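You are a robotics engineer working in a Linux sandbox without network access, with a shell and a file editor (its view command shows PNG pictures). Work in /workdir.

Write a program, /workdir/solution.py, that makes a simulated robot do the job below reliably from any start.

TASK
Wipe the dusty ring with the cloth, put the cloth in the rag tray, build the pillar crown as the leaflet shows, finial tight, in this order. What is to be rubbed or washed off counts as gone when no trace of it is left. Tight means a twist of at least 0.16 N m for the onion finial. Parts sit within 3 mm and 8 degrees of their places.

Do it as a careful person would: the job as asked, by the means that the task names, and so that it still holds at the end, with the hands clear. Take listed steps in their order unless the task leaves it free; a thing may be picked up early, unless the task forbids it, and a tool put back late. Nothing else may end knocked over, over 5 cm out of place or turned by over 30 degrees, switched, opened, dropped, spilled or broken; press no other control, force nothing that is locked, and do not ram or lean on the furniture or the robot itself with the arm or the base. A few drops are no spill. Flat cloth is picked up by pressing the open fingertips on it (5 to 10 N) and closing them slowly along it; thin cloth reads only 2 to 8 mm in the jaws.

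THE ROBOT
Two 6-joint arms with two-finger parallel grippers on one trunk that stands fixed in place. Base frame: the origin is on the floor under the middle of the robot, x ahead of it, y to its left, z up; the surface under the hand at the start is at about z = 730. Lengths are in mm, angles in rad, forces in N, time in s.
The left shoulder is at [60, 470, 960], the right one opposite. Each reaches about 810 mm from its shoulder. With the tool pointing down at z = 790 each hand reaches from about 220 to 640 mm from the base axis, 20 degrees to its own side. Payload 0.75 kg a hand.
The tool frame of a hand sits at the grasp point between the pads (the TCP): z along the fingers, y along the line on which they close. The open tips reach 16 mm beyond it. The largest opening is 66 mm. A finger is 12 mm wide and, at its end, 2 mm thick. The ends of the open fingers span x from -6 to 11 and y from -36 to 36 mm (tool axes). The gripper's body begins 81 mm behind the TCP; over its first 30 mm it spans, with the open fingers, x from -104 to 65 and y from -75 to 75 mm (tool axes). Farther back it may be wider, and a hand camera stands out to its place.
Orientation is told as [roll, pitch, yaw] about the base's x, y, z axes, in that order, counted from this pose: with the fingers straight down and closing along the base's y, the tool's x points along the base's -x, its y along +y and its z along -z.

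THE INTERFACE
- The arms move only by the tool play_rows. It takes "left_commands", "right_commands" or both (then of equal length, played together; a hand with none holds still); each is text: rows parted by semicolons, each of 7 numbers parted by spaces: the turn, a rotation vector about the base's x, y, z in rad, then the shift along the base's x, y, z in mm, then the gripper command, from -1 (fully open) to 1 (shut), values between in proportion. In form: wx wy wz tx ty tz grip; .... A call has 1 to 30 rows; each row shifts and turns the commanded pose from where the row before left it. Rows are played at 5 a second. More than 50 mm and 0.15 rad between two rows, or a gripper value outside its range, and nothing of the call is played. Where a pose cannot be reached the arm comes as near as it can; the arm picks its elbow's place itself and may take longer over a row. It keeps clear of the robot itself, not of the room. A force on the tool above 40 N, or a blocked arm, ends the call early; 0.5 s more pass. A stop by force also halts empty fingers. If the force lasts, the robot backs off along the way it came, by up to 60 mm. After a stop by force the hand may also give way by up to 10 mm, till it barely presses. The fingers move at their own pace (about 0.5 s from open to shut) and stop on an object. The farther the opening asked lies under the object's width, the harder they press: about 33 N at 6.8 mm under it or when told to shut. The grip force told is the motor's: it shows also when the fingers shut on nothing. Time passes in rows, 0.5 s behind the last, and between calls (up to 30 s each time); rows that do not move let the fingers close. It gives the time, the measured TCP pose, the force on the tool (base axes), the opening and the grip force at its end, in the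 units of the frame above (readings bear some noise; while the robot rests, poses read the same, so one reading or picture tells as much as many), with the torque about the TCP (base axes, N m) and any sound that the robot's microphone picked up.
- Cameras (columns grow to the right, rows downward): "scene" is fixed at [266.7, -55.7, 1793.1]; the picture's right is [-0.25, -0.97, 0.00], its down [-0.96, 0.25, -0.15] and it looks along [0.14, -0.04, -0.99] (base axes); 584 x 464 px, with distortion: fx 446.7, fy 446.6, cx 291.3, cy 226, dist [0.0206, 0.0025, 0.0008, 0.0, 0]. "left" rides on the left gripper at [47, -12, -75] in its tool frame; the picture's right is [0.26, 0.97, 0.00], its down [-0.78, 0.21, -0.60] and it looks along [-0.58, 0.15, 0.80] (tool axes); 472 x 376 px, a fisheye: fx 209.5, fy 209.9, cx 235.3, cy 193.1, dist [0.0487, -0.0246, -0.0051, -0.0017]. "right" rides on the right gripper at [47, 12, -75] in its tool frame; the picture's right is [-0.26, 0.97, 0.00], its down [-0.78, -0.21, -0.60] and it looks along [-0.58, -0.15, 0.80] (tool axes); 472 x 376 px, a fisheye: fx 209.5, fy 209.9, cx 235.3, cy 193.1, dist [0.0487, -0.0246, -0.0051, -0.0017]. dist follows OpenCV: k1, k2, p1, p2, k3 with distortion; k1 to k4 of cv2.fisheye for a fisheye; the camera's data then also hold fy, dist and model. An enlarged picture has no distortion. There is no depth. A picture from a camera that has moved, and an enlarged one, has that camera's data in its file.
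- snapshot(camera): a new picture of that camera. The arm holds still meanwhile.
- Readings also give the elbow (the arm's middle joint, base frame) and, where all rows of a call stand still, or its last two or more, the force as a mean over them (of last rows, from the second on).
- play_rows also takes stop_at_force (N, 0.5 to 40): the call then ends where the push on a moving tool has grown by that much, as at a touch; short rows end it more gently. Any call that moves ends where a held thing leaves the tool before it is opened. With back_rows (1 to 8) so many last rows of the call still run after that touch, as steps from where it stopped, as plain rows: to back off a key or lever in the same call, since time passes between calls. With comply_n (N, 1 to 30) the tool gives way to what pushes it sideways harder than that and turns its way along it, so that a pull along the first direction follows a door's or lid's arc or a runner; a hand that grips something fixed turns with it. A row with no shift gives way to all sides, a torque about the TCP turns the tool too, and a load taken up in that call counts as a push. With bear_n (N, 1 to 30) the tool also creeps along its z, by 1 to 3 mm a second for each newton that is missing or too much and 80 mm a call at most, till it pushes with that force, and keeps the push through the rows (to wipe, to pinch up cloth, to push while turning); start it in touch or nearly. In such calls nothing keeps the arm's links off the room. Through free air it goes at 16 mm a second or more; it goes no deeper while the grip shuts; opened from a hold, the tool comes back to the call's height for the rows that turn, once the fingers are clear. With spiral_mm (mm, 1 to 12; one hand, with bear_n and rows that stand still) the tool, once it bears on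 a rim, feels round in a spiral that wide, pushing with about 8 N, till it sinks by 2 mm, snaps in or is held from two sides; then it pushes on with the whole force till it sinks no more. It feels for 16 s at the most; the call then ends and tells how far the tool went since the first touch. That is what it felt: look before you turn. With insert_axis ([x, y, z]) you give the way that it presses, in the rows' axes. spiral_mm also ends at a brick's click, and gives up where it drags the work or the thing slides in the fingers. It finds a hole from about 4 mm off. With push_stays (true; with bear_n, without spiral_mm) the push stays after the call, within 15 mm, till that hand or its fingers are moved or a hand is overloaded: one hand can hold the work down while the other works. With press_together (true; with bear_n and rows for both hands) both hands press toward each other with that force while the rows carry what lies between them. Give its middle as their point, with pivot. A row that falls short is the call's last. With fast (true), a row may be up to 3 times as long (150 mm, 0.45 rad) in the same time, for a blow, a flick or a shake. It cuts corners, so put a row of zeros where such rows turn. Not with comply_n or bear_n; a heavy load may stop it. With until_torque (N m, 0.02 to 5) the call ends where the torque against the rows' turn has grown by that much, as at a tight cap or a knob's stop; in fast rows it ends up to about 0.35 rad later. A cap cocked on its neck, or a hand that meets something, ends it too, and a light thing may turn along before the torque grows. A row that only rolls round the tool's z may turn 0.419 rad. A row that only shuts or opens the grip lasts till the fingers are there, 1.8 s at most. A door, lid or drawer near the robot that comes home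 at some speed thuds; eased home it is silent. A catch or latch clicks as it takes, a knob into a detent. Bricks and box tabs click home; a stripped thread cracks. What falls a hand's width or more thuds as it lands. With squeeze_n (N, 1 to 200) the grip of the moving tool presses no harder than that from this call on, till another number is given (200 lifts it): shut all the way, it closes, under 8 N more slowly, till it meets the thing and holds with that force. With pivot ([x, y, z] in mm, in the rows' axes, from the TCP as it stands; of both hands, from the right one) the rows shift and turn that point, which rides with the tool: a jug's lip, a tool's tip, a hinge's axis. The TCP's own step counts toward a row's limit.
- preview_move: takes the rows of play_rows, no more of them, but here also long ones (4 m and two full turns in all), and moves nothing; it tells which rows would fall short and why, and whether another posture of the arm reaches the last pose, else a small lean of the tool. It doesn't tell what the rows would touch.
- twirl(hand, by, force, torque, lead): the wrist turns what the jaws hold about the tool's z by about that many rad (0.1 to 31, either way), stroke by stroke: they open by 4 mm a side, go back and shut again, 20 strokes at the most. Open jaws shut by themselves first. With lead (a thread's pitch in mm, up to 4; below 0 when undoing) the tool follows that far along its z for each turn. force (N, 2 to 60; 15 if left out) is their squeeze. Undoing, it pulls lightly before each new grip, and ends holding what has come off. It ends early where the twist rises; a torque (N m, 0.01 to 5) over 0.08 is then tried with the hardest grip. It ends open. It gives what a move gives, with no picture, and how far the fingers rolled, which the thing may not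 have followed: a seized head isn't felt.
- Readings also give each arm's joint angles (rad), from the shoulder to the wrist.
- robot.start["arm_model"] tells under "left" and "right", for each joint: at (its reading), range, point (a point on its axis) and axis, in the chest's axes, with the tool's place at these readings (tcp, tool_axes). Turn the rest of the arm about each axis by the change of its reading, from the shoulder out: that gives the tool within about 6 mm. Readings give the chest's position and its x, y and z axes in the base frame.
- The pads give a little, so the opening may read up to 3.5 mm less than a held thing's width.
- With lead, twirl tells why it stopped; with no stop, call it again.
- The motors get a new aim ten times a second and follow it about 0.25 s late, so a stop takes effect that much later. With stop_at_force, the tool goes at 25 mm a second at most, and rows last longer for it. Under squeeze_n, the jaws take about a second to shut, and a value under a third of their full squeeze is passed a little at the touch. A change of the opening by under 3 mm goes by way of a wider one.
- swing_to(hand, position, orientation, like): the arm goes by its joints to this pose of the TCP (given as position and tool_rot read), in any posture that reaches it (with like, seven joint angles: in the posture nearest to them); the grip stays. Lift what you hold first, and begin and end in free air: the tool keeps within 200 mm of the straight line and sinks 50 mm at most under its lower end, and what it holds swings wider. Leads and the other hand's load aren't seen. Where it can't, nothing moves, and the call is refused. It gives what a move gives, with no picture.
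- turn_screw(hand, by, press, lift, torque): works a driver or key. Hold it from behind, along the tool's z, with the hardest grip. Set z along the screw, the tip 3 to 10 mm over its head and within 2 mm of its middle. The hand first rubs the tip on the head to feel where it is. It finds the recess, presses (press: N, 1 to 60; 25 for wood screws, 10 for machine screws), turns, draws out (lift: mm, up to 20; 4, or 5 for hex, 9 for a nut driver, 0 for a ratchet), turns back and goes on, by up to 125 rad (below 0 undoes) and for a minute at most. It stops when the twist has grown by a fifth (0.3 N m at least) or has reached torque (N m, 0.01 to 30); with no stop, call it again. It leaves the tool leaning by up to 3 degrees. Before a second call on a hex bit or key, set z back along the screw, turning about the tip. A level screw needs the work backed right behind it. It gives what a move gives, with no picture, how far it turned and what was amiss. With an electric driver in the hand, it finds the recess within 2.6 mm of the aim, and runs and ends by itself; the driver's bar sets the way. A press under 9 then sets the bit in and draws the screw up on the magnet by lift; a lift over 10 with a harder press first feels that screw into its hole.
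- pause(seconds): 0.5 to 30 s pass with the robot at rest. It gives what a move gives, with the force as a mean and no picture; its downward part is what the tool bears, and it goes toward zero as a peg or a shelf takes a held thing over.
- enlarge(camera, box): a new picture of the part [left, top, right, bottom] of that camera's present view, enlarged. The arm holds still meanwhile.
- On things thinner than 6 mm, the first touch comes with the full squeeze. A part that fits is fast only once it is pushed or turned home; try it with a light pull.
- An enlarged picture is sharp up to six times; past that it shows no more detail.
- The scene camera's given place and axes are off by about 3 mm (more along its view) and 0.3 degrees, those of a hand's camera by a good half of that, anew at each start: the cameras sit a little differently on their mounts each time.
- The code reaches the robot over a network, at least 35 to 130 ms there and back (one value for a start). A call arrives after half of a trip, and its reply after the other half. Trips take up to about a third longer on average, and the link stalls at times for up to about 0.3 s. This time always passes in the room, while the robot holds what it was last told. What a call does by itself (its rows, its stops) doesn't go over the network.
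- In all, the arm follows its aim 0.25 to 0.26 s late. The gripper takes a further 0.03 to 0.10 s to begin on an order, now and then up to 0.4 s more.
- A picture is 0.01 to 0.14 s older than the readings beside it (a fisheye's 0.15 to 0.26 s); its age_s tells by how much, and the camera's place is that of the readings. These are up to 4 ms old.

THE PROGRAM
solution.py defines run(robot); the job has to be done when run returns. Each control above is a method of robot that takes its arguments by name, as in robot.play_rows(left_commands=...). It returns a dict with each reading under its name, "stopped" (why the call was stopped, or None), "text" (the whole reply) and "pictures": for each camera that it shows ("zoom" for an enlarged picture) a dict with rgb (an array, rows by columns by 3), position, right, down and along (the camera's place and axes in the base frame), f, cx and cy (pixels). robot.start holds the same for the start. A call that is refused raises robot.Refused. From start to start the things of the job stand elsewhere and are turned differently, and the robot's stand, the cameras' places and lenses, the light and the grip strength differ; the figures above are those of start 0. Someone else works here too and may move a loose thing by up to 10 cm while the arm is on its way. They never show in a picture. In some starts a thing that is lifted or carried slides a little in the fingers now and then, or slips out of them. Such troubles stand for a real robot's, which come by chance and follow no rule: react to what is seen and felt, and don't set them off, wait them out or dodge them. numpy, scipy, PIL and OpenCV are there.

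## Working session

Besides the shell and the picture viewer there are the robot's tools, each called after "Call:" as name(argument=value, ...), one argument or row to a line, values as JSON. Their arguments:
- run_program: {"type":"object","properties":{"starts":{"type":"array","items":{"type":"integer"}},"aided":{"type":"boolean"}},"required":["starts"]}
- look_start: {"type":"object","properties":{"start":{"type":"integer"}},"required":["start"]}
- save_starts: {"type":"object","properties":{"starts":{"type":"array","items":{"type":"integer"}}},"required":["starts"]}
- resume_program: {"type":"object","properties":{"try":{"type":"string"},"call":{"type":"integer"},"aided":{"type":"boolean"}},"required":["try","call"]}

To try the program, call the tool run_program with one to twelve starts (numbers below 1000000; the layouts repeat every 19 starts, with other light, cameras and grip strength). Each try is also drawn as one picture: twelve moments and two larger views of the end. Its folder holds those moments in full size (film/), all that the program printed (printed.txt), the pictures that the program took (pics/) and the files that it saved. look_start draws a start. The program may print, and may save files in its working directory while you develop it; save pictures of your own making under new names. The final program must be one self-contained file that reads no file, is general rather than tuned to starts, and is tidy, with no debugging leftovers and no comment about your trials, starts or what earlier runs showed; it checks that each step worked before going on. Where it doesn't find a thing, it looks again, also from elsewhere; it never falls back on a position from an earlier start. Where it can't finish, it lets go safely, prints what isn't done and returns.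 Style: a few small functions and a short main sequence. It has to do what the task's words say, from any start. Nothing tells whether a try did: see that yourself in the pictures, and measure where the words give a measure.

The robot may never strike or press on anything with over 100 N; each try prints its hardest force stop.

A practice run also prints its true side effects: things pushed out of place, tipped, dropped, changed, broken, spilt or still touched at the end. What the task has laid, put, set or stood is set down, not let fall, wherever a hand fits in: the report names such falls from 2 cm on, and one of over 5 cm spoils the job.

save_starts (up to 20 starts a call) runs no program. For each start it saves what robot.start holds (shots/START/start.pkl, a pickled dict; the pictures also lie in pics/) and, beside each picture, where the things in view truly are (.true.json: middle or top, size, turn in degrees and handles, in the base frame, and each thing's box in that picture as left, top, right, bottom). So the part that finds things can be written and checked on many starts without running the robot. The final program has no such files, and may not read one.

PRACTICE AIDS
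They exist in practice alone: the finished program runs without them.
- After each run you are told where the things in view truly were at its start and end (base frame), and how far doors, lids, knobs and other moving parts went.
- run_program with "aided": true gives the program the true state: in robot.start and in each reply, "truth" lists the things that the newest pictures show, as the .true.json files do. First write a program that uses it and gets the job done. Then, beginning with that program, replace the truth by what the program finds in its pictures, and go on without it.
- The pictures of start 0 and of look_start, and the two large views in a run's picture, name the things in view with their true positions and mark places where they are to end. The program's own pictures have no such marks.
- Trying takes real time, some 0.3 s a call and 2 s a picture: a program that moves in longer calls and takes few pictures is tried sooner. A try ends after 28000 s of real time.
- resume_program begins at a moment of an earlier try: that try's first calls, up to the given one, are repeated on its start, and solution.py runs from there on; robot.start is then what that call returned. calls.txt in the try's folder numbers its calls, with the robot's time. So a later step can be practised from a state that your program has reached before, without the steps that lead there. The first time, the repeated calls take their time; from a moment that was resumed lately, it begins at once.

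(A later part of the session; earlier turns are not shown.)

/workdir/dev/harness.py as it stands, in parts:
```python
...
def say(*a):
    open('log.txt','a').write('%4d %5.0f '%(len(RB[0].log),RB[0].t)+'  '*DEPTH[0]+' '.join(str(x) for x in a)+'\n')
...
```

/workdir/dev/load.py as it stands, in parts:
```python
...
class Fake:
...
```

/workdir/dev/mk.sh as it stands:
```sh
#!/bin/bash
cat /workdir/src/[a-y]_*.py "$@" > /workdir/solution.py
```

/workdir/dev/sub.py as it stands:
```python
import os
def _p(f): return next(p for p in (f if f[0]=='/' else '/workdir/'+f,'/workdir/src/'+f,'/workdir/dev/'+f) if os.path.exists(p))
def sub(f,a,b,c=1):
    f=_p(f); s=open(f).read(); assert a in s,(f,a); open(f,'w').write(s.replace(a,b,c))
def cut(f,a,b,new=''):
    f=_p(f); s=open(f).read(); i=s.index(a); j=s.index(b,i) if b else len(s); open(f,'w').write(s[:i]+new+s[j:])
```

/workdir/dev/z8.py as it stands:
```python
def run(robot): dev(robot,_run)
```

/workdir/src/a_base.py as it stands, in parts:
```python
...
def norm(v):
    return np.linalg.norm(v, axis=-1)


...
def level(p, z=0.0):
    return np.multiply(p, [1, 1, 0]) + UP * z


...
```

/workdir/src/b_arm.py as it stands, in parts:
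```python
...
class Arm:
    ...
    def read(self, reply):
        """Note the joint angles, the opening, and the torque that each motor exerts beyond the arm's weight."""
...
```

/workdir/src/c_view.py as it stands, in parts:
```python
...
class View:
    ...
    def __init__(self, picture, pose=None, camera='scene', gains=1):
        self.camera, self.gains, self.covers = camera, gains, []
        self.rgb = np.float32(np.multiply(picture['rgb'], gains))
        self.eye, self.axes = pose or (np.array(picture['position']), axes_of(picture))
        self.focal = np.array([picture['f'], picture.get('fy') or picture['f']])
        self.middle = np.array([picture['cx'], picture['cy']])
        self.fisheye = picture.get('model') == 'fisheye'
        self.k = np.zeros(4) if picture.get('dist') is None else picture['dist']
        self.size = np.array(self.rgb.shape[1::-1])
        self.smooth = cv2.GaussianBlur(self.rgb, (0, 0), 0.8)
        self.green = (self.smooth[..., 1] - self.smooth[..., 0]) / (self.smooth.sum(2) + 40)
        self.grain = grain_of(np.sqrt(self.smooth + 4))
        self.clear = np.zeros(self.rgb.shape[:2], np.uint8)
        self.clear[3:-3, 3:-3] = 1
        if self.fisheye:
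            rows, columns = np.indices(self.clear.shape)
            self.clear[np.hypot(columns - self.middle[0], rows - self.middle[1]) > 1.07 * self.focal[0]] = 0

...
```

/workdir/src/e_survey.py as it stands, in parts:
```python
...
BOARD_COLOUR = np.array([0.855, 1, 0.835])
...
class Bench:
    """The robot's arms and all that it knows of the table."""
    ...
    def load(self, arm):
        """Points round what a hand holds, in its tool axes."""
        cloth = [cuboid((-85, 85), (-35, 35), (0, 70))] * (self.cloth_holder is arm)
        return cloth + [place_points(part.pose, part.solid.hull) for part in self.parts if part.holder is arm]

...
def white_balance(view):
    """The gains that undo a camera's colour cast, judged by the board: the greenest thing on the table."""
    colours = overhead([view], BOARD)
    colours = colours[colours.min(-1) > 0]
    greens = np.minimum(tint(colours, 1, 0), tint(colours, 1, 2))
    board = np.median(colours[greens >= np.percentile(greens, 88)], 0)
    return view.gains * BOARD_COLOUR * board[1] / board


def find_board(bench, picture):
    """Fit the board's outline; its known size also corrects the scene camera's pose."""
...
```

View /tmp/a.png

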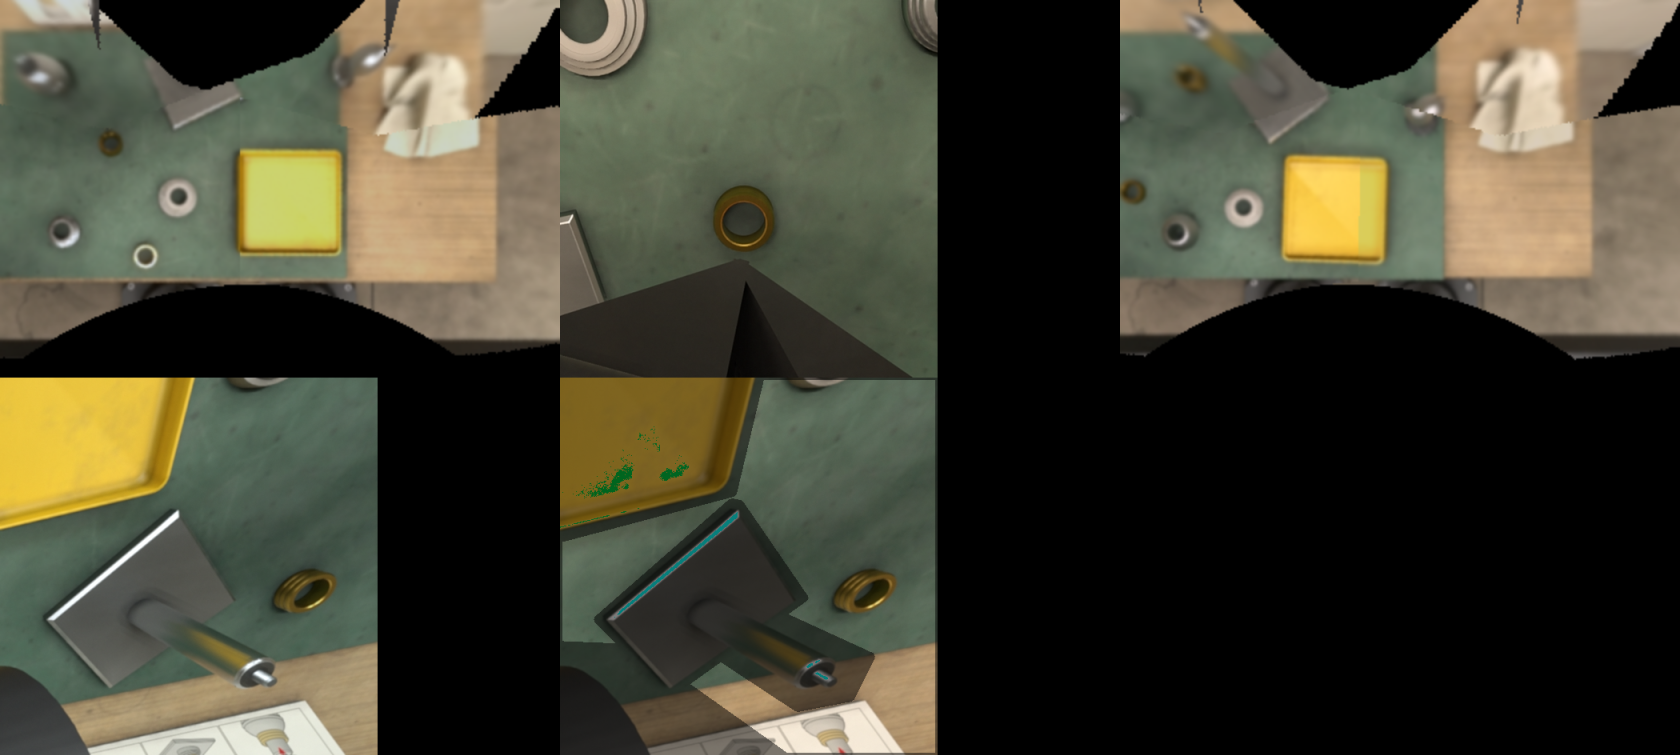

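```bash
cd /workdir; cat > /tmp/e3.py <<'E'
import sys; sys.path.insert(0,'/workdir/dev')
from sub import *
sub('c_view.py',"np.float32(np.multiply(picture['rgb'], gains))","np.float32(np.minimum(np.float32(picture['rgb']) * gains, 255))")
sub('e_survey.py','''    board = np.median(colours[greens >= np.percentile(greens, 88)], 0)
    return view.gains * BOARD_COLOUR * board[1] / board
''','''    gains = BOARD_COLOUR / np.median(colours[greens >= np.percentile(greens, 88)], 0)
    return gains / gains.min()
''')
E
python /tmp/e3.py; cat > /tmp/b1.py <<'E'
exec(open('/workdir/dev/load.py').read())
cv2.setNumThreads(1)
_m=match; S=[]
def match(*a):
    x,s=_m(*a); S.append(s); return x,s
out=[]
for d in sorted(glob.glob('shots/*'),key=lambda s:int(s.split('/')[1])):
    n=int(d.split('/')[1]); F=Fake(n); b=Bench(F); find_board(b,F.start['pictures']['scene'])
    T=[t for c in('scene','left','right') for t in json.load(open(f'{d}/pics/000_{c}.true.json'))['things'] if 'board' in t['name'] and 'centre' in t]
    out.append((n,S[-1],norm(level(b.board.centre-T[0]['centre'])) if T and b.board else np.nan,*b.scene_gains))
out=np.array(out); print(out[np.argsort(out[:,1])[:8]]); print(np.nanpercentile(out,[0,50,90,100],axis=0))
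E
python /tmp/b1.py; for s in 15 16 12 5; do echo == $s; grep -n "DROP\|AFTER\|RETRY\|FETCHED\|found\|TROUBLE" runs/045_start$s/log.txt | cut -c1-170; done | head -120
```

```text
[[357.     0.56   9.     1.02   1.     1.01]
 [345.     0.56   3.6    1.01   1.     1.06]
 [ 15.     0.57   1.74   1.     1.05   1.12]
 [319.     0.57   3.83   1.02   1.     1.  ]
 [344.     0.58   8.18   1.     1.     1.04]
 [320.     0.59   3.12   1.08   1.     1.  ]
 [314.     0.6    4.85   1.12   1.05   1.  ]
 [333.     0.61   2.47   1.     1.05   1.16]]
[[  0.     0.56   0.7    1.     1.     1.  ]
 [320.     0.73   4.8    1.02   1.02   1.01]
 [351.2    0.84   8.95   1.1    1.05   1.06]
 [359.     0.95  11.37   1.17   1.08   1.21]]
== 15
13:  54   126 DROP finial A tilt 67 [311.2  56.3 873.9]
19: 112   216     found 14.1 0.23 [303.3  47.9 770. ] 101.69839571289437 vs true [-1.4  1.2  1.2] tilt 102
20: 112   216 AFTER finial (array([270.6,  46.2, 763.2]), 102) True true [([272.0, 45.0, 762.0], 102)]
22: 112   216   TROUBLE no way to move the finial
23: 112   216 RETRY no way to move the finial
28: 167   305     found 13.2 0.21 [303.5  48.  769.8] 101.40535986867167 vs true [-1.3  1.5  1.2] tilt 102
29: 167   305 AFTER finial (array([270.7,  46.5, 763.2]), 101) True true [([272.0, 45.0, 762.0], 102)]
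31: 167   305   TROUBLE no way to move the finial
32: 167   305 RETRY no way to move the finial
37: 221   394     found 13.5 0.22 [303.6  48.  769.8] 101.70214785959818 vs true [-1.1  1.4  1. ] tilt 102
38: 221   394 AFTER finial (array([270.9,  46.4, 763. ]), 102) True true [([272.0, 45.0, 762.0], 102)]
40: 221   394   TROUBLE no way to move the finial
41: 221   394 RETRY no way to move the finial
51: 233   425 DROP first band A tilt 65 [457.8 212.9 857.8]
57: 282   500     found 25.2 0.50 [484.6 229.  741.4] 1.086135474799825 vs true [ 0.7  1.9 -0.6] tilt 0
59: 293   529     found 14.0 0.23 [303.6  47.8 769.8] 101.60771649291594 vs true [-1.2  1.3  1.1] tilt 102
60: 293   529 AFTER first band (array([484.6, 229. , 750. ]), 0) True true [([300.0, 145.0, 750.0], 0), ([484.0, 227.0, 750.0], 0)]
70: 303   544 FETCHED first band True [([300.0, 145.0, 750.0], 0), ([488.0, 225.0, 785.0], 1)]
86: 322   586 DROP bright ring D tilt 1 [597.7 169.6 803.3]
91: 372   669     found 26.7 0.37 [599.6 155.6 750.3] 17.63072367413429 vs true [-2.2  3.1  0.8] tilt 17
93: 383   702     found 15.2 0.24 [303.7  47.9 769.8] 101.56092314007572 vs true [-1.1  1.4  1.1] tilt 102
94: 383   702 AFTER bright ring (array([598.8, 159.1, 761.8]), 18) False true [([601.0, 156.0, 761.0], 17)]
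120: 410   748 FETCHED bright ring False [([492.0, 229.0, 787.0], 1)]
136: 429   789 DROP dusty ring D tilt 0 [600.9 164.1 805.7]
141: 479   868     found 48.0 0.52 [603.  161.1 749.1] 13.221231534611121 vs true [-0.6  1.8  0.7] tilt 13
143: 490   902     found 13.1 0.21 [303.9  48.2 769.8] 101.66767089797494 vs true [-0.9  1.6  1.1] tilt 102
144: 490   902 AFTER dusty ring (array([603.4, 163.8, 760.7]), 13) True true [([604.0, 162.0, 760.0], 13)]
170: 517   949 FETCHED dusty ring True [([442.0, 57.0, 787.0], 0)]
186: 537   994 DROP globe A tilt 66 [358.1 261.  867.8]
191: 586  1068     found 22.2 0.34 [337.4 219.2 744.2] 3.585262530976065 vs true [-0.8  1.7  2.1] tilt 180
193: 597  1102     found 14.4 0.23 [303.7  48.1 769.7] 101.49226660376493 vs true [-1.1  1.6  1. ] tilt 102
194: 597  1102 AFTER globe (array([337.4, 219.2, 764. ]), 0) True true [([337.0, 217.0, 764.0], 180)]
204: 607  1119 FETCHED globe True [([339.0, 217.0, 794.0], 179)]
== 16
13:  54   126 DROP finial A tilt 55 [360.2  61.2 884.8]
18: 107   214     found 21.4 0.33 [342.   28.8 770.1] 101.5130605973798 vs true [1.6 4.3 1.5] tilt 102
19: 107   214 AFTER finial (array([313.6,  45.3, 763.5]), 102) True true [([312.0, 41.0, 762.0], 102)]
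21: 107   214   TROUBLE no way to move the finial
22: 107   214 RETRY no way to move the finial
27: 158   305     found 20.5 0.32 [341.9  28.9 770.3] 102.18934423200002 vs true [1.5 4.1 1.2] tilt 102
28: 158   305 AFTER finial (array([313.5,  45.1, 763.2]), 102) True true [([312.0, 41.0, 762.0], 102)]
30: 158   305   TROUBLE no way to move the finial
31: 158   305 RETRY no way to move the finial
36: 208   394     found 22.4 0.35 [341.8  28.6 770. ] 101.40046065815349 vs true [1.4 4.1 1.4] tilt 102
37: 208   394 AFTER finial (array([313.4,  45.1, 763.4]), 101) True true [([312.0, 41.0, 762.0], 102)]
39: 208   394   TROUBLE no way to move the finial
40: 208   394 RETRY no way to move the finial
50: 220   425 DROP first band B tilt 1 [591.   37.1 801.1]
55: 275   516     found 7.2 0.14 [323.5  35.2 742.2] 4.507761110298231 vs true [ -74.9 -134.9    0.2] tilt 0
57: 278   530     found -0.4 -0.01 [ 569.8 -281.9  760. ] 91.23395193476948 vs true [ -24.  -304.9   -2.1] tilt 0
59: 281   544     found 6.1 0.12 [325.6  33.2 742.6] 0.9059228050497624 vs true [ -73.5 -136.9    0.6] tilt 0
61: 285   561     found 4.5 0.09 [595.5  35.9 752.3] 4.418117171919126 vs true [ 1.   4.6 -1.7] tilt 0
63: 289   578     found -0.4 -0.01 [490.5  21.6 760.3] 91.25692518169691 vs true [-95.7  -7.5  -1.9] tilt 0
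65: 292   594     found -0.4 -0.01 [510.1 -58.  742.1] 7.921715293133596 vs true [-84.4 -90.  -12. ] tilt 0
68: 294   598     found -2.1 -0.05 [ 432.  -126.1  760.5] 88.30257123241199 vs true [-154.  -157.    -1.2] tilt 0
70: 296   602     found -4.4 -0.10 [ 375.3 -129.6  760.3] 88.00450226746302 vs true [-216.7 -152.9   -1.4] tilt 0
72: 298   606     found -6.1 -0.15 [ 374.1 -226.2  760.5] 90.68463897053441 vs true [-217.8 -265.    -1.6] tilt 0
74: 300   610     found 2.0 0.04 [ 429.6 -230.9  760.4] 91.00584427598845 vs true [-156.4 -261.5   -1.8] tilt 0
76: 311   639     found 21.2 0.33 [342.1  28.8 770.3] 102.45767901772598 vs true [1.7 4.2 1.1] tilt 102
77: 311   639 AFTER first band None True true [([594.0, 31.0, 762.0], 0), ([399.0, 170.0, 750.0], 0)]
85: 321   664   TROUBLE stopped in row 6 (right hand): the held thing left the tool; the commanded pose is now the measured one
90: 362   733     found 32.2 0.42 [439.8 -28.  741.6] 1.352948060606843 vs true [ 0.6  4.2 -0.4] tilt 0
92: 373   764     found 20.7 0.32 [341.8  28.8 770.1] 101.64215729923328 vs true [1.4 4.2 1.3] tilt 102
102: 385   794 DROP bright ring B tilt 1 [501.9  24.7 797.6]
107: 430   867     found 21.4 0.30 [503.1  34.8 749. ] 18.416366507732274 vs true [ 4.9  1.3 -0.6] tilt 18
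109: 441   899     found 20.5 0.32 [342.1  28.9 770.1] 101.63226280250143 vs true [1.7 4.3 1.3] tilt 102
110: 441   899 AFTER bright ring (array([501.9,  38.3, 760.4]), 18) False true [([497.0, 37.0, 761.0], 18)]
120: 451   915 FETCHED bright ring False [([501.0, 37.0, 793.0], 19)]
152: 489   990 DROP globe A tilt 54 [434.  95. 869.]
157: 542  1074     found 7.9 0.12 [338.5  22.2 757.4] 56.94188943035737 vs true [-12.8  94.    0.4] tilt 90
159: 544  1085     found -3.8 -0.06 [623.8 268.  758.5] 62.04724669711088 vs true [304.2 326.   -0.2] tilt 90
161: 546  1097     found 7.1 0.11 [334.   19.1 757.9] 56.51535688131806 vs true [-14.7  92.7   1.1] tilt 90
163: 550  1120     found -2.2 -0.03 [613.   53.6 764.4] 77.2778032908098 vs true [258.   97.3   0.3] tilt 90
165: 554  1143     found -2.1 -0.04 [520.4  30.  752.2] 1.4178217163902904 vs true [180.9  88.    5.2] tilt 90
167: 557  1163     found 0.9 0.01 [484.  -52.7 753.6] 44.885328035991414 vs true [159.9   1.    0.2] tilt 90
169: 559  1174     found -3.5 -0.07 [573.2 -65.9 752. ] 1.0014351344149253 vs true [234.2  -8.3   5. ] tilt 90
171: 561  1185     found 0.8 0.01 [ 448.  -134.8  764.1] 76.43831591748396 vs true [ 88.1 -81.4   0.3] tilt 90
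173: 563  1194     found 1.2 0.02 [ 332.4 -103.8  764.2] 76.2417380470951 vs true [ -7.  -67.2   0.4] tilt 90
175: 565  1204     found 1.6 0.03 [ 318.7 -242.   754.1] 43.932804327868794 vs true [ -13.  -170.6    1. ] tilt 90
177: 567  1214     found 2.3 0.03 [ 406.4 -220.   764. ] 77.58461452494544 vs true [  88.9 -162.3   -0.3] tilt 90
179: 569  1225     found 10.2 0.21 [346.7 -52.8 741.7] 2.5462422031935263 vs true [ 32.7 -95.   13.2] tilt 102
180: 569  1225 AFTER globe None True true [([339.0, -58.0, 769.0], 90)]
== 12
6:  43   103   TROUBLE the finial is not where it was
19:  76   161 DROP finial A tilt 63 [ 593.5 -131.1  878.5]
24: 126   247     found 24.1 0.37 [ 603.1 -133.8  768.6] 103.30503764735921 vs true [ 7.6  1.4 -1.1] tilt 102
25: 126   247 AFTER finial (array([ 570.6, -131.6,  760.9]), 103) True true [([563.0, -133.0, 762.0], 102)]
51: 155   322 FETCHED finial True [([365.0, 172.0, 807.0], 0)]
67: 173   350 DROP first band B tilt 1 [556.2 132.3 804. ]
72: 202   405     found 25.8 0.51 [326.4 104.  741.6] 0.8883796401946 vs true [ 8.4  1.9 -0.4] tilt 0
73: 202   405 AFTER first band (array([326.4, 104. , 750. ]), 0) True true [([318.0, 102.0, 750.0], 0), ([541.0, 143.0, 757.0], 24)]
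83: 212   420 FETCHED first band True [([318.0, 102.0, 782.0], 0), ([541.0, 143.0, 757.0], 24)]
99: 231   458 DROP bright ring D tilt 0 [551.1 162.1 801.3]
104: 269   528     found 34.1 0.43 [543.3 167.9 743.7] 4.581743922903345 vs true [9.8 1.1 0.6] tilt 3
105: 269   528 AFTER bright ring (array([543.3, 167.9, 754. ]), 0) False true [([533.0, 166.0, 755.0], 3)]
115: 279   543 FETCHED bright ring False [([536.0, 165.0, 789.0], 4)]
116: 279   543 RETRY no way to move the bright ring
120: 297   588   TROUBLE no way to move the bright ring
121: 297   588 RETRY no way to move the bright ring
124: 313   628   TROUBLE no way to move the bright ring
125: 313   628 RETRY no way to move the bright ring
136: 326   685 DROP dusty ring D tilt 1 [548.5 158.3 805. ]
141: 364   757     found 36.1 0.38 [555.7 142.3 742. ] 6.120091411803779 vs true [ 19.4 -10.5 -14.1] tilt 4
143: 375   789     found 2.4 0.05 [547.6 175.2 760.5] 93.46483981532494 vs true [14.8 17.1 10. ] tilt 0
145: 377   794     found -0.8 -0.02 [528.7 288.8 760.2] 88.89074794580064 vs true [-86.4  27.8  10.3] tilt 0
147: 379   798     found 1.7 0.05 [565.7 189.6 760.6] 87.36047717986739 vs true [26.9 18.  11. ] tilt 0
149: 381   802     found -0.5 -0.01 [546.8 142.7 760.2] 93.5965448766491 vs true [ 11.8 -31.    9.7] tilt 0
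151: 383   808     found -0.2 -0.00 [523.1  50.8 741.9] 4.200171750559949 vs true [ -10.4 -115.5   -0.1] tilt 0
153: 385   815     found -1.9 -0.08 [575.2  54.8 760.4] 89.95299534678934 vs true [  38.1 -118.1   10.4] tilt 0
155: 387   821     found 1.2 0.03 [644.5  59.3 760.3] 90.02706421045214 vs true [112.1 -98.7  10.3] tilt 0
157: 391   837     found -0.4 -0.01 [ 498.5 -127.8  760.5] 88.59329193074764 vs true [ -26.8 -291.6   10.7] tilt 0
159: 393   841     found -2.8 -0.06 [ 388.7 -126.7  760.4] 92.366638721452 vs true [-140.5 -285.7   10.1] tilt 0
161: 395   844     found -1.3 -0.03 [ 392.9 -230.5  742. ] 3.262520117681863 vs true [-140.5 -396.5   -0. ] tilt 0
163: 397   848     found 1.6 0.03 [ 514.1 -228.5  760.5] 88.17477720692558 vs true [ -26.9 -394.2   10.7] tilt 0
165: 399   853     found 26.0 0.34 [370.   56.1 740.7] 0.47489327122744845 vs true [ 9.   2.1 -1.3] tilt 0
166: 399   853 AFTER dusty ring (array([555.7, 142.3, 754. ]), 0) True true [([535.0, 153.0, 768.0], 4)]
176: 410   880 FETCHED dusty ring True [([540.0, 155.0, 799.0], 5)]
193: 429   926 DROP globe A tilt 53 [447.8  -1.3 875.4]
198: 478  1009     found 10.7 0.15 [480.4 -56.9 752.5] 47.0613444400141 vs true [ 9.2  1.5 -1.5] tilt 90
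```

```bash
cd /workdir
cat > dev/final.sh <<'E'
#!/bin/bash
cat /workdir/src/[a-y]_*.py | grep -v "^ *say(" > /workdir/solution.py
E
chmod +x dev/final.sh; dev/mk.sh dev/harness.py dev/z8.py; python dev/mock.py 10; python dev/regress.py src runs/045_start16 runs/044_start3
```

```text
10 t 547 calls 287 cpu 55 relays 1 low {}
045_start16  share [0.81 0.69 0.71] merit [0.41 0.21] parts [6. 5. 6. 6. 4. 3.] ptc [ 4.  3. 33.] [148. 162.]
044_start3   share [0.75 0.61 0.66] merit [0.42 0.04] parts [3. 3. 2. 3. 3. 4.] ptc [ 3.  5. 29.] [160. 147.]
```

Call:
run_program(
  starts=[400,401,402,407,409,410,411,412,414,415,416,417],
)

```text
start 400: the program ran to its end; ended at 928 s after 381 calls; force stops 0; side effects: none; picture: runs/046_start400/film.png
truly, at the start (base frame, mm): cloth middle [552.0, -311.0, 741.0]; dusty ring middle [464.0, 176.0, 754.0], turned 95.0 degrees; rag tray top [378.0, 15.0, 746.0], turned -4.0 degrees; pillar plate middle [551.0, 28.0, 816.0], turned 97.0 degrees; brass band middle [560.0, 327.0, 750.0], turned 74.0 degrees; ribbed globe middle [500.0, 256.0, 764.0], turned -20.0 degrees; brass band middle [632.0, 139.0, 750.0], turned -1.0 degrees; bright ring middle [477.0, 368.0, 754.0], turned 162.0 degrees; onion finial middle [590.0, -121.0, 775.0], turned 128.0 degrees; rag tray middle [378.0, 15.0, 754.0], turned -4.0 degrees; green job board middle [463.0, 109.0, 736.0], turned -90.0 degrees
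truly, at the end (base frame, mm): cloth middle [389.0, -10.0, 763.0]; dusty ring middle [504.0, 230.0, 766.0], turned 18.0 degrees; rag tray top [378.0, 15.0, 746.0], turned -4.0 degrees; pillar plate middle [504.0, 231.0, 816.0], turned 79.0 degrees; brass band middle [504.0, 230.0, 786.0], turned 135.0 degrees; ribbed globe middle [504.0, 231.0, 816.0], turned -158.0 degrees; brass band middle [504.0, 231.0, 846.0], turned 0.0 degrees; bright ring middle [504.0, 231.0, 866.0], turned 149.0 degrees; onion finial middle [504.0, 231.0, 912.0], turned 128.0 degrees

start 401: the program ran to its end; ended at 906 s after 378 calls; force stops 0; side effects: none; picture: runs/046_start401/film.png
truly, at the start (base frame, mm): cloth middle [502.0, -261.0, 741.0]; dusty ring middle [395.0, 283.0, 754.0], turned 12.0 degrees; rag tray top [333.0, -30.0, 746.0], turned -90.0 degrees; pillar plate middle [525.0, 112.0, 816.0], turned 100.0 degrees; brass band middle [383.0, 99.0, 750.0], turned 84.0 degrees; ribbed globe middle [345.0, 380.0, 764.0], turned 90.0 degrees; brass band middle [484.0, 214.0, 750.0], turned -87.0 degrees; bright ring middle [448.0, 449.0, 751.0], turned 141.0 degrees; onion finial middle [481.0, -30.0, 775.0], turned 111.0 degrees; rag tray middle [333.0, -30.0, 754.0], turned -90.0 degrees; green job board middle [413.0, 160.0, 736.0], turned -90.0 degrees; leaflet middle [775.0, 173.0, 863.0], turned -100.0 degrees
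truly, at the end (base frame, mm): cloth middle [336.0, -27.0, 760.0]; dusty ring middle [455.0, 149.0, 766.0], turned -168.0 degrees; rag tray top [333.0, -30.0, 746.0], turned -90.0 degrees; pillar plate middle [454.0, 150.0, 816.0], turned 91.0 degrees; brass band middle [454.0, 150.0, 786.0], turned -156.0 degrees; ribbed globe middle [453.0, 150.0, 816.0], turned -18.0 degrees; brass band middle [453.0, 150.0, 846.0], turned 35.0 degrees; bright ring middle [453.0, 150.0, 866.0], turned 84.0 degrees; onion finial middle [454.0, 150.0, 912.0], turned 148.0 degrees

start 402: the program ran to its end; ended at 1019 s after 408 calls; force stops 0; side effects: none; picture: runs/046_start402/film.png
truly, at the start (base frame, mm): cloth middle [552.0, -411.0, 741.0]; dusty ring middle [417.0, -51.0, 754.0], turned -76.0 degrees; rag tray top [383.0, -180.0, 746.0], turned -90.0 degrees; pillar plate middle [598.0, -131.0, 816.0], turned 94.0 degrees; brass band middle [313.0, 121.0, 750.0], turned 9.0 degrees; ribbed globe middle [578.0, 172.0, 764.0], turned -170.0 degrees; brass band middle [446.0, 130.0, 750.0], turned 90.0 degrees; bright ring middle [625.0, 90.0, 754.0], turned 78.0 degrees; onion finial middle [532.0, -245.0, 775.0], turned -16.0 degrees; rag tray middle [383.0, -180.0, 754.0], turned -90.0 degrees
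truly, at the end (base frame, mm): cloth middle [382.0, -169.0, 762.0]; dusty ring middle [408.0, 97.0, 766.0], turned -124.0 degrees; rag tray top [383.0, -180.0, 746.0], turned -90.0 degrees; pillar plate middle [408.0, 97.0, 816.0], turned 86.0 degrees; brass band middle [407.0, 97.0, 786.0], turned 80.0 degrees; ribbed globe middle [407.0, 97.0, 816.0], turned 112.0 degrees; brass band middle [408.0, 98.0, 846.0], turned 153.0 degrees; bright ring middle [408.0, 97.0, 866.0], turned -69.0 degrees; onion finial middle [408.0, 97.0, 912.0], turned -41.0 degrees

start 407: the program ran to its end; ended at 1001 s after 398 calls; force stops 0; side effects: none; picture: runs/046_start407/film.png
truly, at the start (base frame, mm): cloth middle [552.0, -261.0, 741.0]; dusty ring middle [368.0, 187.0, 754.0], turned 60.0 degrees; rag tray top [365.0, 45.0, 746.0], turned 88.0 degrees; pillar plate middle [554.0, 134.0, 816.0], turned -143.0 degrees; brass band middle [574.0, 276.0, 750.0], turned -102.0 degrees; ribbed globe middle [330.0, 283.0, 764.0], turned 112.0 degrees; brass band middle [394.0, 363.0, 750.0], turned 112.0 degrees; bright ring middle [529.0, 389.0, 754.0], turned -159.0 degrees; onion finial middle [512.0, -89.0, 775.0], turned 0.0 degrees; rag tray middle [365.0, 45.0, 754.0], turned 88.0 degrees; green job board middle [455.0, 155.0, 736.0], turned -90.0 degrees
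truly, at the end (base frame, mm): cloth middle [372.0, 26.0, 759.0]; dusty ring middle [507.0, 217.0, 766.0], turned 134.0 degrees; rag tray top [365.0, 45.0, 746.0], turned 88.0 degrees; pillar plate middle [507.0, 218.0, 816.0], turned -148.0 degrees; brass band middle [506.0, 218.0, 846.0], turned -129.0 degrees; ribbed globe middle [506.0, 218.0, 816.0], turned 21.0 degrees; brass band middle [507.0, 217.0, 786.0], turned -14.0 degrees; bright ring middle [506.0, 218.0, 866.0], turned 15.0 degrees; onion finial middle [507.0, 218.0, 912.0], turned 128.0 degrees

start 409: the program ran to its end; ended at 1203 s after 480 calls; force stops 0; side effects: none; picture: runs/046_start409/film.png
truly, at the start (base frame, mm): cloth middle [502.0, -411.0, 741.0]; dusty ring middle [285.0, 28.0, 754.0], turned -132.0 degrees; rag tray top [333.0, -180.0, 746.0], turned -90.0 degrees; pillar plate middle [546.0, -89.0, 816.0], turned 102.0 degrees; brass band middle [571.0, 100.0, 750.0], turned 55.0 degrees; ribbed globe middle [381.0, -12.0, 764.0], turned -132.0 degrees; brass band middle [430.0, 282.0, 750.0], turned 115.0 degrees; bright ring middle [384.0, 177.0, 754.0], turned -91.0 degrees; onion finial middle [539.0, -227.0, 775.0], turned -54.0 degrees; rag tray middle [333.0, -180.0, 754.0], turned -90.0 degrees; green job board middle [413.0, 10.0, 736.0], turned -90.0 degrees
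truly, at the end (base frame, mm): cloth middle [330.0, -176.0, 764.0]; dusty ring middle [406.0, 96.0, 766.0], turned -111.0 degrees; rag tray top [333.0, -180.0, 746.0], turned -90.0 degrees; pillar plate middle [406.0, 97.0, 816.0], turned 79.0 degrees; ribbed globe middle [407.0, 97.0, 816.0], turned -180.0 degrees; brass band middle [406.0, 97.0, 846.0], turned -161.0 degrees; bright ring middle [406.0, 97.0, 866.0], turned -29.0 degrees; onion finial middle [406.0, 97.0, 912.0], turned -50.0 degrees

start 410: the program ran to its end; ended at 1031 s after 448 calls; force stops 0; side effects: none; picture: runs/046_start410/film.png
truly, at the start (base frame, mm): cloth middle [552.0, -411.0, 741.0]; dusty ring middle [384.0, -21.0, 754.0], turned -133.0 degrees; rag tray top [376.0, -164.0, 746.0], turned -91.0 degrees; pillar plate middle [558.0, -24.0, 816.0], turned -148.0 degrees; brass band middle [337.0, 74.0, 750.0], turned -104.0 degrees; ribbed globe middle [576.0, 222.0, 764.0], turned -166.0 degrees; brass band middle [449.0, 279.0, 750.0], turned 101.0 degrees; bright ring middle [453.0, 111.0, 754.0], turned -78.0 degrees; onion finial middle [621.0, -220.0, 775.0], turned 100.0 degrees; rag tray middle [376.0, -164.0, 754.0], turned -91.0 degrees; green job board middle [460.0, 25.0, 736.0], turned -91.0 degrees
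truly, at the end (base frame, mm): cloth middle [382.0, -164.0, 763.0]; dusty ring middle [396.0, 96.0, 766.0], turned -157.0 degrees; rag tray top [376.0, -164.0, 746.0], turned -91.0 degrees; pillar plate middle [396.0, 97.0, 816.0], turned -161.0 degrees; brass band middle [396.0, 96.0, 786.0], turned -139.0 degrees; ribbed globe middle [396.0, 97.0, 816.0], turned -150.0 degrees; brass band middle [396.0, 97.0, 846.0], turned -11.0 degrees; bright ring middle [396.0, 97.0, 866.0], turned -136.0 degrees; onion finial middle [396.0, 97.0, 912.0], turned -129.0 degrees

start 411: the program ran to its end; ended at 897 s after 382 calls; force stops 0; side effects: none; picture: runs/046_start411/film.png
truly, at the start (base frame, mm): cloth middle [552.0, -411.0, 741.0]; dusty ring middle [422.0, 60.0, 754.0], turned -108.0 degrees; rag tray top [439.0, -176.0, 746.0], turned -90.0 degrees; pillar plate middle [571.0, 65.0, 816.0], turned 62.0 degrees; brass band middle [317.0, 102.0, 750.0], turned -39.0 degrees; ribbed globe middle [324.0, 13.0, 764.0], turned 136.0 degrees; brass band middle [562.0, 246.0, 750.0], turned 57.0 degrees; bright ring middle [487.0, 204.0, 754.0], turned 13.0 degrees; onion finial middle [606.0, -174.0, 775.0], turned 38.0 degrees; rag tray middle [439.0, -176.0, 754.0], turned -90.0 degrees; green job board middle [465.0, 19.0, 736.0], turned -90.0 degrees
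truly, at the end (base frame, mm): cloth middle [439.0, -165.0, 765.0]; dusty ring middle [431.0, 119.0, 766.0], turned -85.0 degrees; rag tray top [439.0, -176.0, 746.0], turned -90.0 degrees; pillar plate middle [431.0, 120.0, 816.0], turned 30.0 degrees; ribbed globe middle [431.0, 120.0, 816.0], turned 178.0 degrees; bright ring middle [432.0, 120.0, 866.0], turned -150.0 degrees; onion finial middle [431.0, 120.0, 912.0], turned 92.0 degrees

start 412: the program ran to its end; ended at 919 s after 380 calls; force stops 0; side effects: none; picture: runs/046_start412/film.png
truly, at the start (base frame, mm): cloth middle [552.0, -311.0, 741.0]; dusty ring middle [439.0, 101.0, 754.0], turned -68.0 degrees; rag tray top [390.0, -51.0, 746.0], turned 5.0 degrees; pillar plate middle [596.0, 143.0, 816.0], turned 88.0 degrees; brass band middle [466.0, 236.0, 750.0], turned 60.0 degrees; ribbed globe middle [627.0, 321.0, 764.0], turned -75.0 degrees; brass band middle [388.0, 343.0, 750.0], turned -2.0 degrees; bright ring middle [315.0, 256.0, 754.0], turned -137.0 degrees; onion finial middle [616.0, -111.0, 775.0], turned 71.0 degrees; rag tray middle [390.0, -51.0, 754.0], turned 5.0 degrees; green job board middle [461.0, 117.0, 736.0], turned -91.0 degrees
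truly, at the end (base frame, mm): cloth middle [400.0, -63.0, 760.0]; dusty ring middle [469.0, 156.0, 766.0], turned 49.0 degrees; rag tray top [390.0, -51.0, 746.0], turned 5.0 degrees; pillar plate middle [469.0, 156.0, 816.0], turned 77.0 degrees; brass band middle [468.0, 156.0, 846.0], turned -23.0 degrees; ribbed globe middle [468.0, 156.0, 816.0], turned -129.0 degrees; brass band middle [469.0, 157.0, 786.0], turned 145.0 degrees; bright ring middle [468.0, 156.0, 866.0], turned 6.0 degrees; onion finial middle [469.0, 156.0, 912.0], turned 72.0 degrees

start 414: the program ran to its end; ended at 981 s after 402 calls; force stops 0; side effects: none; picture: runs/046_start414/film.png
truly, at the start (base frame, mm): cloth middle [552.0, -311.0, 741.0]; dusty ring middle [392.0, 95.0, 754.0], turned 81.0 degrees; rag tray top [383.0, -80.0, 746.0], turned -90.0 degrees; pillar plate middle [580.0, 73.0, 816.0], turned -154.0 degrees; brass band middle [300.0, 145.0, 750.0], turned 117.0 degrees; ribbed globe middle [576.0, 292.0, 764.0], turned -103.0 degrees; brass band middle [477.0, 200.0, 750.0], turned -23.0 degrees; bright ring middle [339.0, 273.0, 754.0], turned 116.0 degrees; onion finial middle [597.0, -187.0, 771.0], turned -48.0 degrees; green job board middle [463.0, 110.0, 736.0], turned -90.0 degrees; rag tray middle [383.0, -80.0, 754.0], turned -90.0 degrees
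truly, at the end (base frame, mm): cloth middle [388.0, -80.0, 762.0]; dusty ring middle [484.0, 193.0, 766.0], turned 3.0 degrees; rag tray top [383.0, -80.0, 746.0], turned -90.0 degrees; pillar plate middle [483.0, 193.0, 816.0], turned -163.0 degrees; brass band middle [483.0, 194.0, 846.0], turned -106.0 degrees; ribbed globe middle [483.0, 194.0, 816.0], turned -175.0 degrees; brass band middle [484.0, 193.0, 786.0], turned -145.0 degrees; bright ring middle [483.0, 193.0, 866.0], turned 67.0 degrees; onion finial middle [483.0, 193.0, 912.0], turned -32.0 degrees

start 415: the program ran to its end; ended at 968 s after 398 calls; force stops 0; side effects: none; picture: runs/046_start415/film.png
truly, at the start (base frame, mm): cloth middle [552.0, -411.0, 741.0]; dusty ring middle [318.0, 177.0, 754.0], turned 170.0 degrees; rag tray top [383.0, -180.0, 746.0], turned -90.0 degrees; pillar plate middle [553.0, -20.0, 816.0], turned -90.0 degrees; brass band middle [524.0, 147.0, 750.0], turned -19.0 degrees; ribbed globe middle [526.0, 220.0, 764.0], turned 87.0 degrees; brass band middle [399.0, 170.0, 750.0], turned -153.0 degrees; bright ring middle [436.0, -33.0, 754.0], turned 77.0 degrees; onion finial middle [542.0, -133.0, 775.0], turned -77.0 degrees; rag tray middle [383.0, -180.0, 754.0], turned -90.0 degrees; green job board middle [463.0, 10.0, 736.0], turned -90.0 degrees
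truly, at the end (base frame, mm): cloth middle [393.0, -186.0, 764.0]; dusty ring middle [430.0, 138.0, 766.0], turned 46.0 degrees; rag tray top [383.0, -180.0, 746.0], turned -90.0 degrees; pillar plate middle [429.0, 138.0, 816.0], turned -115.0 degrees; brass band middle [430.0, 137.0, 786.0], turned 77.0 degrees; ribbed globe middle [429.0, 139.0, 816.0], turned 98.0 degrees; brass band middle [430.0, 138.0, 846.0], turned -105.0 degrees; bright ring middle [429.0, 138.0, 866.0], turned -89.0 degrees; onion finial middle [429.0, 138.0, 912.0], turned -119.0 degrees

start 416: the program ran to its end; ended at 1000 s after 412 calls; force stops 0; side effects: none; picture: runs/046_start416/film.png
truly, at the start (base frame, mm): cloth middle [552.0, -361.0, 741.0]; dusty ring middle [367.0, 278.0, 754.0], turned 90.0 degrees; rag tray top [384.0, -90.0, 746.0], turned -96.0 degrees; pillar plate middle [599.0, 107.0, 816.0], turned -93.0 degrees; brass band middle [474.0, 328.0, 750.0], turned -28.0 degrees; ribbed globe middle [602.0, 273.0, 764.0], turned 138.0 degrees; brass band middle [418.0, 86.0, 750.0], turned -20.0 degrees; bright ring middle [335.0, 39.0, 754.0], turned -171.0 degrees; onion finial middle [606.0, -120.0, 775.0], turned -173.0 degrees; rag tray middle [384.0, -90.0, 754.0], turned -96.0 degrees; green job board middle [463.0, 60.0, 736.0], turned -90.0 degrees
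truly, at the end (base frame, mm): cloth middle [382.0, -85.0, 761.0]; dusty ring middle [479.0, 191.0, 766.0], turned -20.0 degrees; rag tray top [384.0, -90.0, 746.0], turned -96.0 degrees; pillar plate middle [479.0, 190.0, 816.0], turned -112.0 degrees; ribbed globe middle [479.0, 191.0, 816.0], turned 16.0 degrees; bright ring middle [479.0, 191.0, 866.0], turned -173.0 degrees; onion finial middle [479.0, 190.0, 912.0], turned -153.0 degrees

start 417: the program ran to its end; ended at 923 s after 378 calls; force stops 0; side effects: none; picture: runs/046_start417/film.png
truly, at the start (base frame, mm): cloth middle [552.0, -311.0, 741.0]; dusty ring middle [369.0, 313.0, 754.0], turned 153.0 degrees; rag tray top [383.0, -80.0, 746.0], turned -90.0 degrees; pillar plate middle [569.0, 166.0, 816.0], turned -73.0 degrees; brass band middle [450.0, 39.0, 750.0], turned -1.0 degrees; ribbed globe middle [607.0, 302.0, 764.0], turned -179.0 degrees; brass band middle [447.0, 331.0, 750.0], turned 31.0 degrees; bright ring middle [551.0, 37.0, 754.0], turned 67.0 degrees; onion finial middle [555.0, -69.0, 775.0], turned 83.0 degrees; rag tray middle [383.0, -80.0, 754.0], turned -90.0 degrees; green job board middle [463.0, 110.0, 736.0], turned -90.0 degrees
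truly, at the end (base frame, mm): cloth middle [393.0, -86.0, 763.0]; dusty ring middle [507.0, 225.0, 766.0], turned 75.0 degrees; rag tray top [383.0, -80.0, 746.0], turned -90.0 degrees; pillar plate middle [507.0, 225.0, 816.0], turned -81.0 degrees; brass band middle [507.0, 225.0, 786.0], turned 112.0 degrees; ribbed globe middle [506.0, 226.0, 816.0], turned -87.0 degrees; brass band middle [507.0, 225.0, 846.0], turned 88.0 degrees; bright ring middle [507.0, 225.0, 866.0], turned 9.0 degrees; onion finial middle [507.0, 225.0, 912.0], turned 135.0 degrees
```

```bash
cd /workdir; for d in runs/046_*; do echo "== $d: $(cat $d/printed.txt | tr '\n' ' ' | cut -c1-200)"; grep -h "TROUBLE\|shines\|STOP" $d/log.txt | grep -v "torque" | cut -c1-150; echo "  seats $(grep ' seat ' $d/log.txt | awk '{printf "%.1f ",$NF}') cinch $(grep cinch $d/log.txt | awk '{printf "%s ",$5}')"; done; ls runs/046_start400/film
```

```text
== runs/046_start400: 
  95   209   shines [ 2.  2. 23. 21.]
 362   889     STOP stopped in row 5 (left hand): the held thing left the tool; the commanded pose is now the measured one
  seats -2.9 0.1 0.0 0.2 0.0  cinch 0.145 0.174 0.223 0.248 0.276 0.344 0.339 
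== runs/046_start401: 
  92   195   shines [ 2.  2. 23. 23.]
  seats 0.2 -1.2 -0.6 -1.0 0.8  cinch 0.223 0.292 0.261 0.301 0.318 0.311 0.477 
== runs/046_start402: 
 107   262   shines [ 2.  2. 19. 20.]
 170   403     STOP stopped in row 9 (left hand): it sank and bears again, or is held from two sides; the commanded pose is now the measured one
 197   456     STOP stopped in row 9 (left hand): it sank and bears again, or is held from two sides; the commanded pose is now the measured one
 252   583     STOP stopped in row 9 (left hand): it sank and bears again, or is held from two sides; the commanded pose is now the measured one
 388   978     STOP stopped in row 7 (left hand): the held thing left the tool; the commanded pose is now the measured one
  seats -1.0 -0.8 -1.0 0.6 -0.2  cinch 0.128 0.190 0.216 0.208 0.269 0.296 0.332 0.326 
== runs/046_start407: 
  94   210   shines [ 2.  2. 25. 25.]
 157   354     STOP stopped in row 9 (left hand): it sank and bears again, or is held from two sides; the commanded pose is now the measured one
 376   960     STOP stopped in row 8 (left hand): the held thing left the tool; the commanded pose is now the measured one
  seats 0.7 -0.4 -0.5 -0.7 -0.2  cinch 0.134 0.223 0.232 0.291 0.226 0.314 0.287 0.296 0.301 0.338 
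== runs/046_start409: 
 106   275   shines [ 2.  2. 23. 23.]
 170   416     STOP stopped in row 9 (left hand): it sank and bears again, or is held from two sides; the commanded pose is now the measured one
 198   473     STOP stopped in row 9 (left hand): it sank and bears again, or is held from two sides; the commanded pose is now the measured one
 242   578     STOP stopped in row 6 (left hand): the held thing left the tool; the commanded pose is now the measured one
 243   578     TROUBLE stopped in row 6 (left hand): the held thing left the tool; the commanded pose is now the measured one
 243   578   TROUBLE stopped in row 6 (left hand): the held thing left the tool; the commanded pose is now the measured one
 282   659     STOP stopped in row 9 (left hand): it sank and bears again, or is held from two sides; the commanded pose is now the measured one
 347   826     TROUBLE the thread has not caught
 347   826   TROUBLE the thread has not caught
 387   919     STOP stopped in row 9 (left hand): it sank and bears again, or is held from two sides; the commanded pose is now the measured one
 463  1164     STOP stopped in row 1 (left hand): the held thing left the tool; the commanded pose is now the measured one
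  seats 1.1 -0.6 1.5 -1.3 2.9  cinch 0.183 0.192 0.220 0.185 0.290 0.358 
== runs/046_start410: 
 107   257   shines [ 2.  2. 25. 25.]
 162   377     STOP stopped in row 8 (left hand): the held thing left the tool; the commanded pose is now the measured one
 163   378     TROUBLE stopped in row 8 (left hand): the held thing left the tool; the commanded pose is now the measured one
 163   378   TROUBLE stopped in row 8 (left hand): the held thing left the tool; the commanded pose is now the measured one
  seats -0.9 -0.9 -0.9 -0.6 -0.5  cinch 0.190 0.220 0.296 0.275 0.284 0.337 0.279 0.345 0.488 
== runs/046_start411: 
  95   204   shines [ 2.  2. 23. 22.]
 159   345     STOP stopped in row 7 (left hand): it sank and bears again, or is held from two sides; the commanded pose is now the measured one
 238   506     STOP stopped in row 9 (left hand): it sank and bears again, or is held from two sides; the commanded pose is now the measured one
 291   626     STOP stopped in row 9 (left hand): it sank and bears again, or is held from two sides; the commanded pose is now the measured one
  seats 0.1 -0.5 4.2 -0.5 -0.9  cinch 0.273 0.312 0.280 0.296 0.361 
== runs/046_start412: 
  94   203   shines [ 2.  2. 21. 21.]
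 160   366     STOP stopped in row 9 (left hand): it sank and bears again, or is held from two sides; the commanded pose is now the measured one
  seats -0.3 -1.1 -0.6 -0.6 -1.3  cinch 0.191 0.112 0.173 0.188 0.252 0.366 0.277 
== runs/046_start414: 
  94   202   shines [ 2.  2. 26. 24.]
 138   322     STOP stopped in row 9 (left hand): it sank and bears again, or is held from two sides; the commanded pose is now the measured one
 163   371     STOP stopped in row 9 (left hand): it sank and bears again, or is held from two sides; the commanded pose is now the measured one
 191   433     STOP stopped in row 9 (left hand): it sank and bears again, or is held from two sides; the commanded pose is now the measured one
 198   449         TROUBLE the bright ring is not where it was
 198   449       TROUBLE the bright ring is not where it was
 198   449     TROUBLE the bright ring is not where it was
 198   449   TROUBLE the bright ring is not where it was
  seats -3.2 0.3 -1.9 -1.4 -1.9  cinch 0.175 0.231 0.235 0.256 0.324 0.345 
== runs/046_start415: 
 105   262   shines [ 2.  2. 23. 25.]
  seats -0.1 0.1 -0.6 2.6 -1.1  cinch 0.269 0.314 0.333 
== runs/046_start416: 
 102   221   shines [ 2.  2.  2. 22. 25.]
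 166   385     STOP stopped in row 9 (left hand): it sank and bears again, or is held from two sides; the commanded pose is now the measured one
 174   404     TROUBLE the second band is not where it was
 174   404   TROUBLE the second band is not where it was
 269   608     STOP stopped in row 9 (left hand): it sank and bears again, or is held from two sides; the commanded pose is now the measured one
 393   962     STOP stopped in row 7 (left hand): the held thing left the tool; the commanded pose is now the measured one
  seats -1.4 -0.0 -0.5 -0.7 -0.5  cinch 0.224 0.214 0.264 0.276 0.302 0.320 0.320 
== runs/046_start417: 
  94   210   shines [ 2.  3. 25. 25.]
  seats -1.9 -0.6 -1.5 -0.8 -1.0  cinch 0.086 0.104 0.139 0.130 0.172 0.185 0.229 0.265 0.307 0.313 0.378 
00_0s.png
01_46s.png
02_81s.png
03_119s.png
04_172s.png
05_218s.png
06_303s.png
07_383s.png
08_540s.png
09_744s.png
10_829s.png
11_928s.png
```

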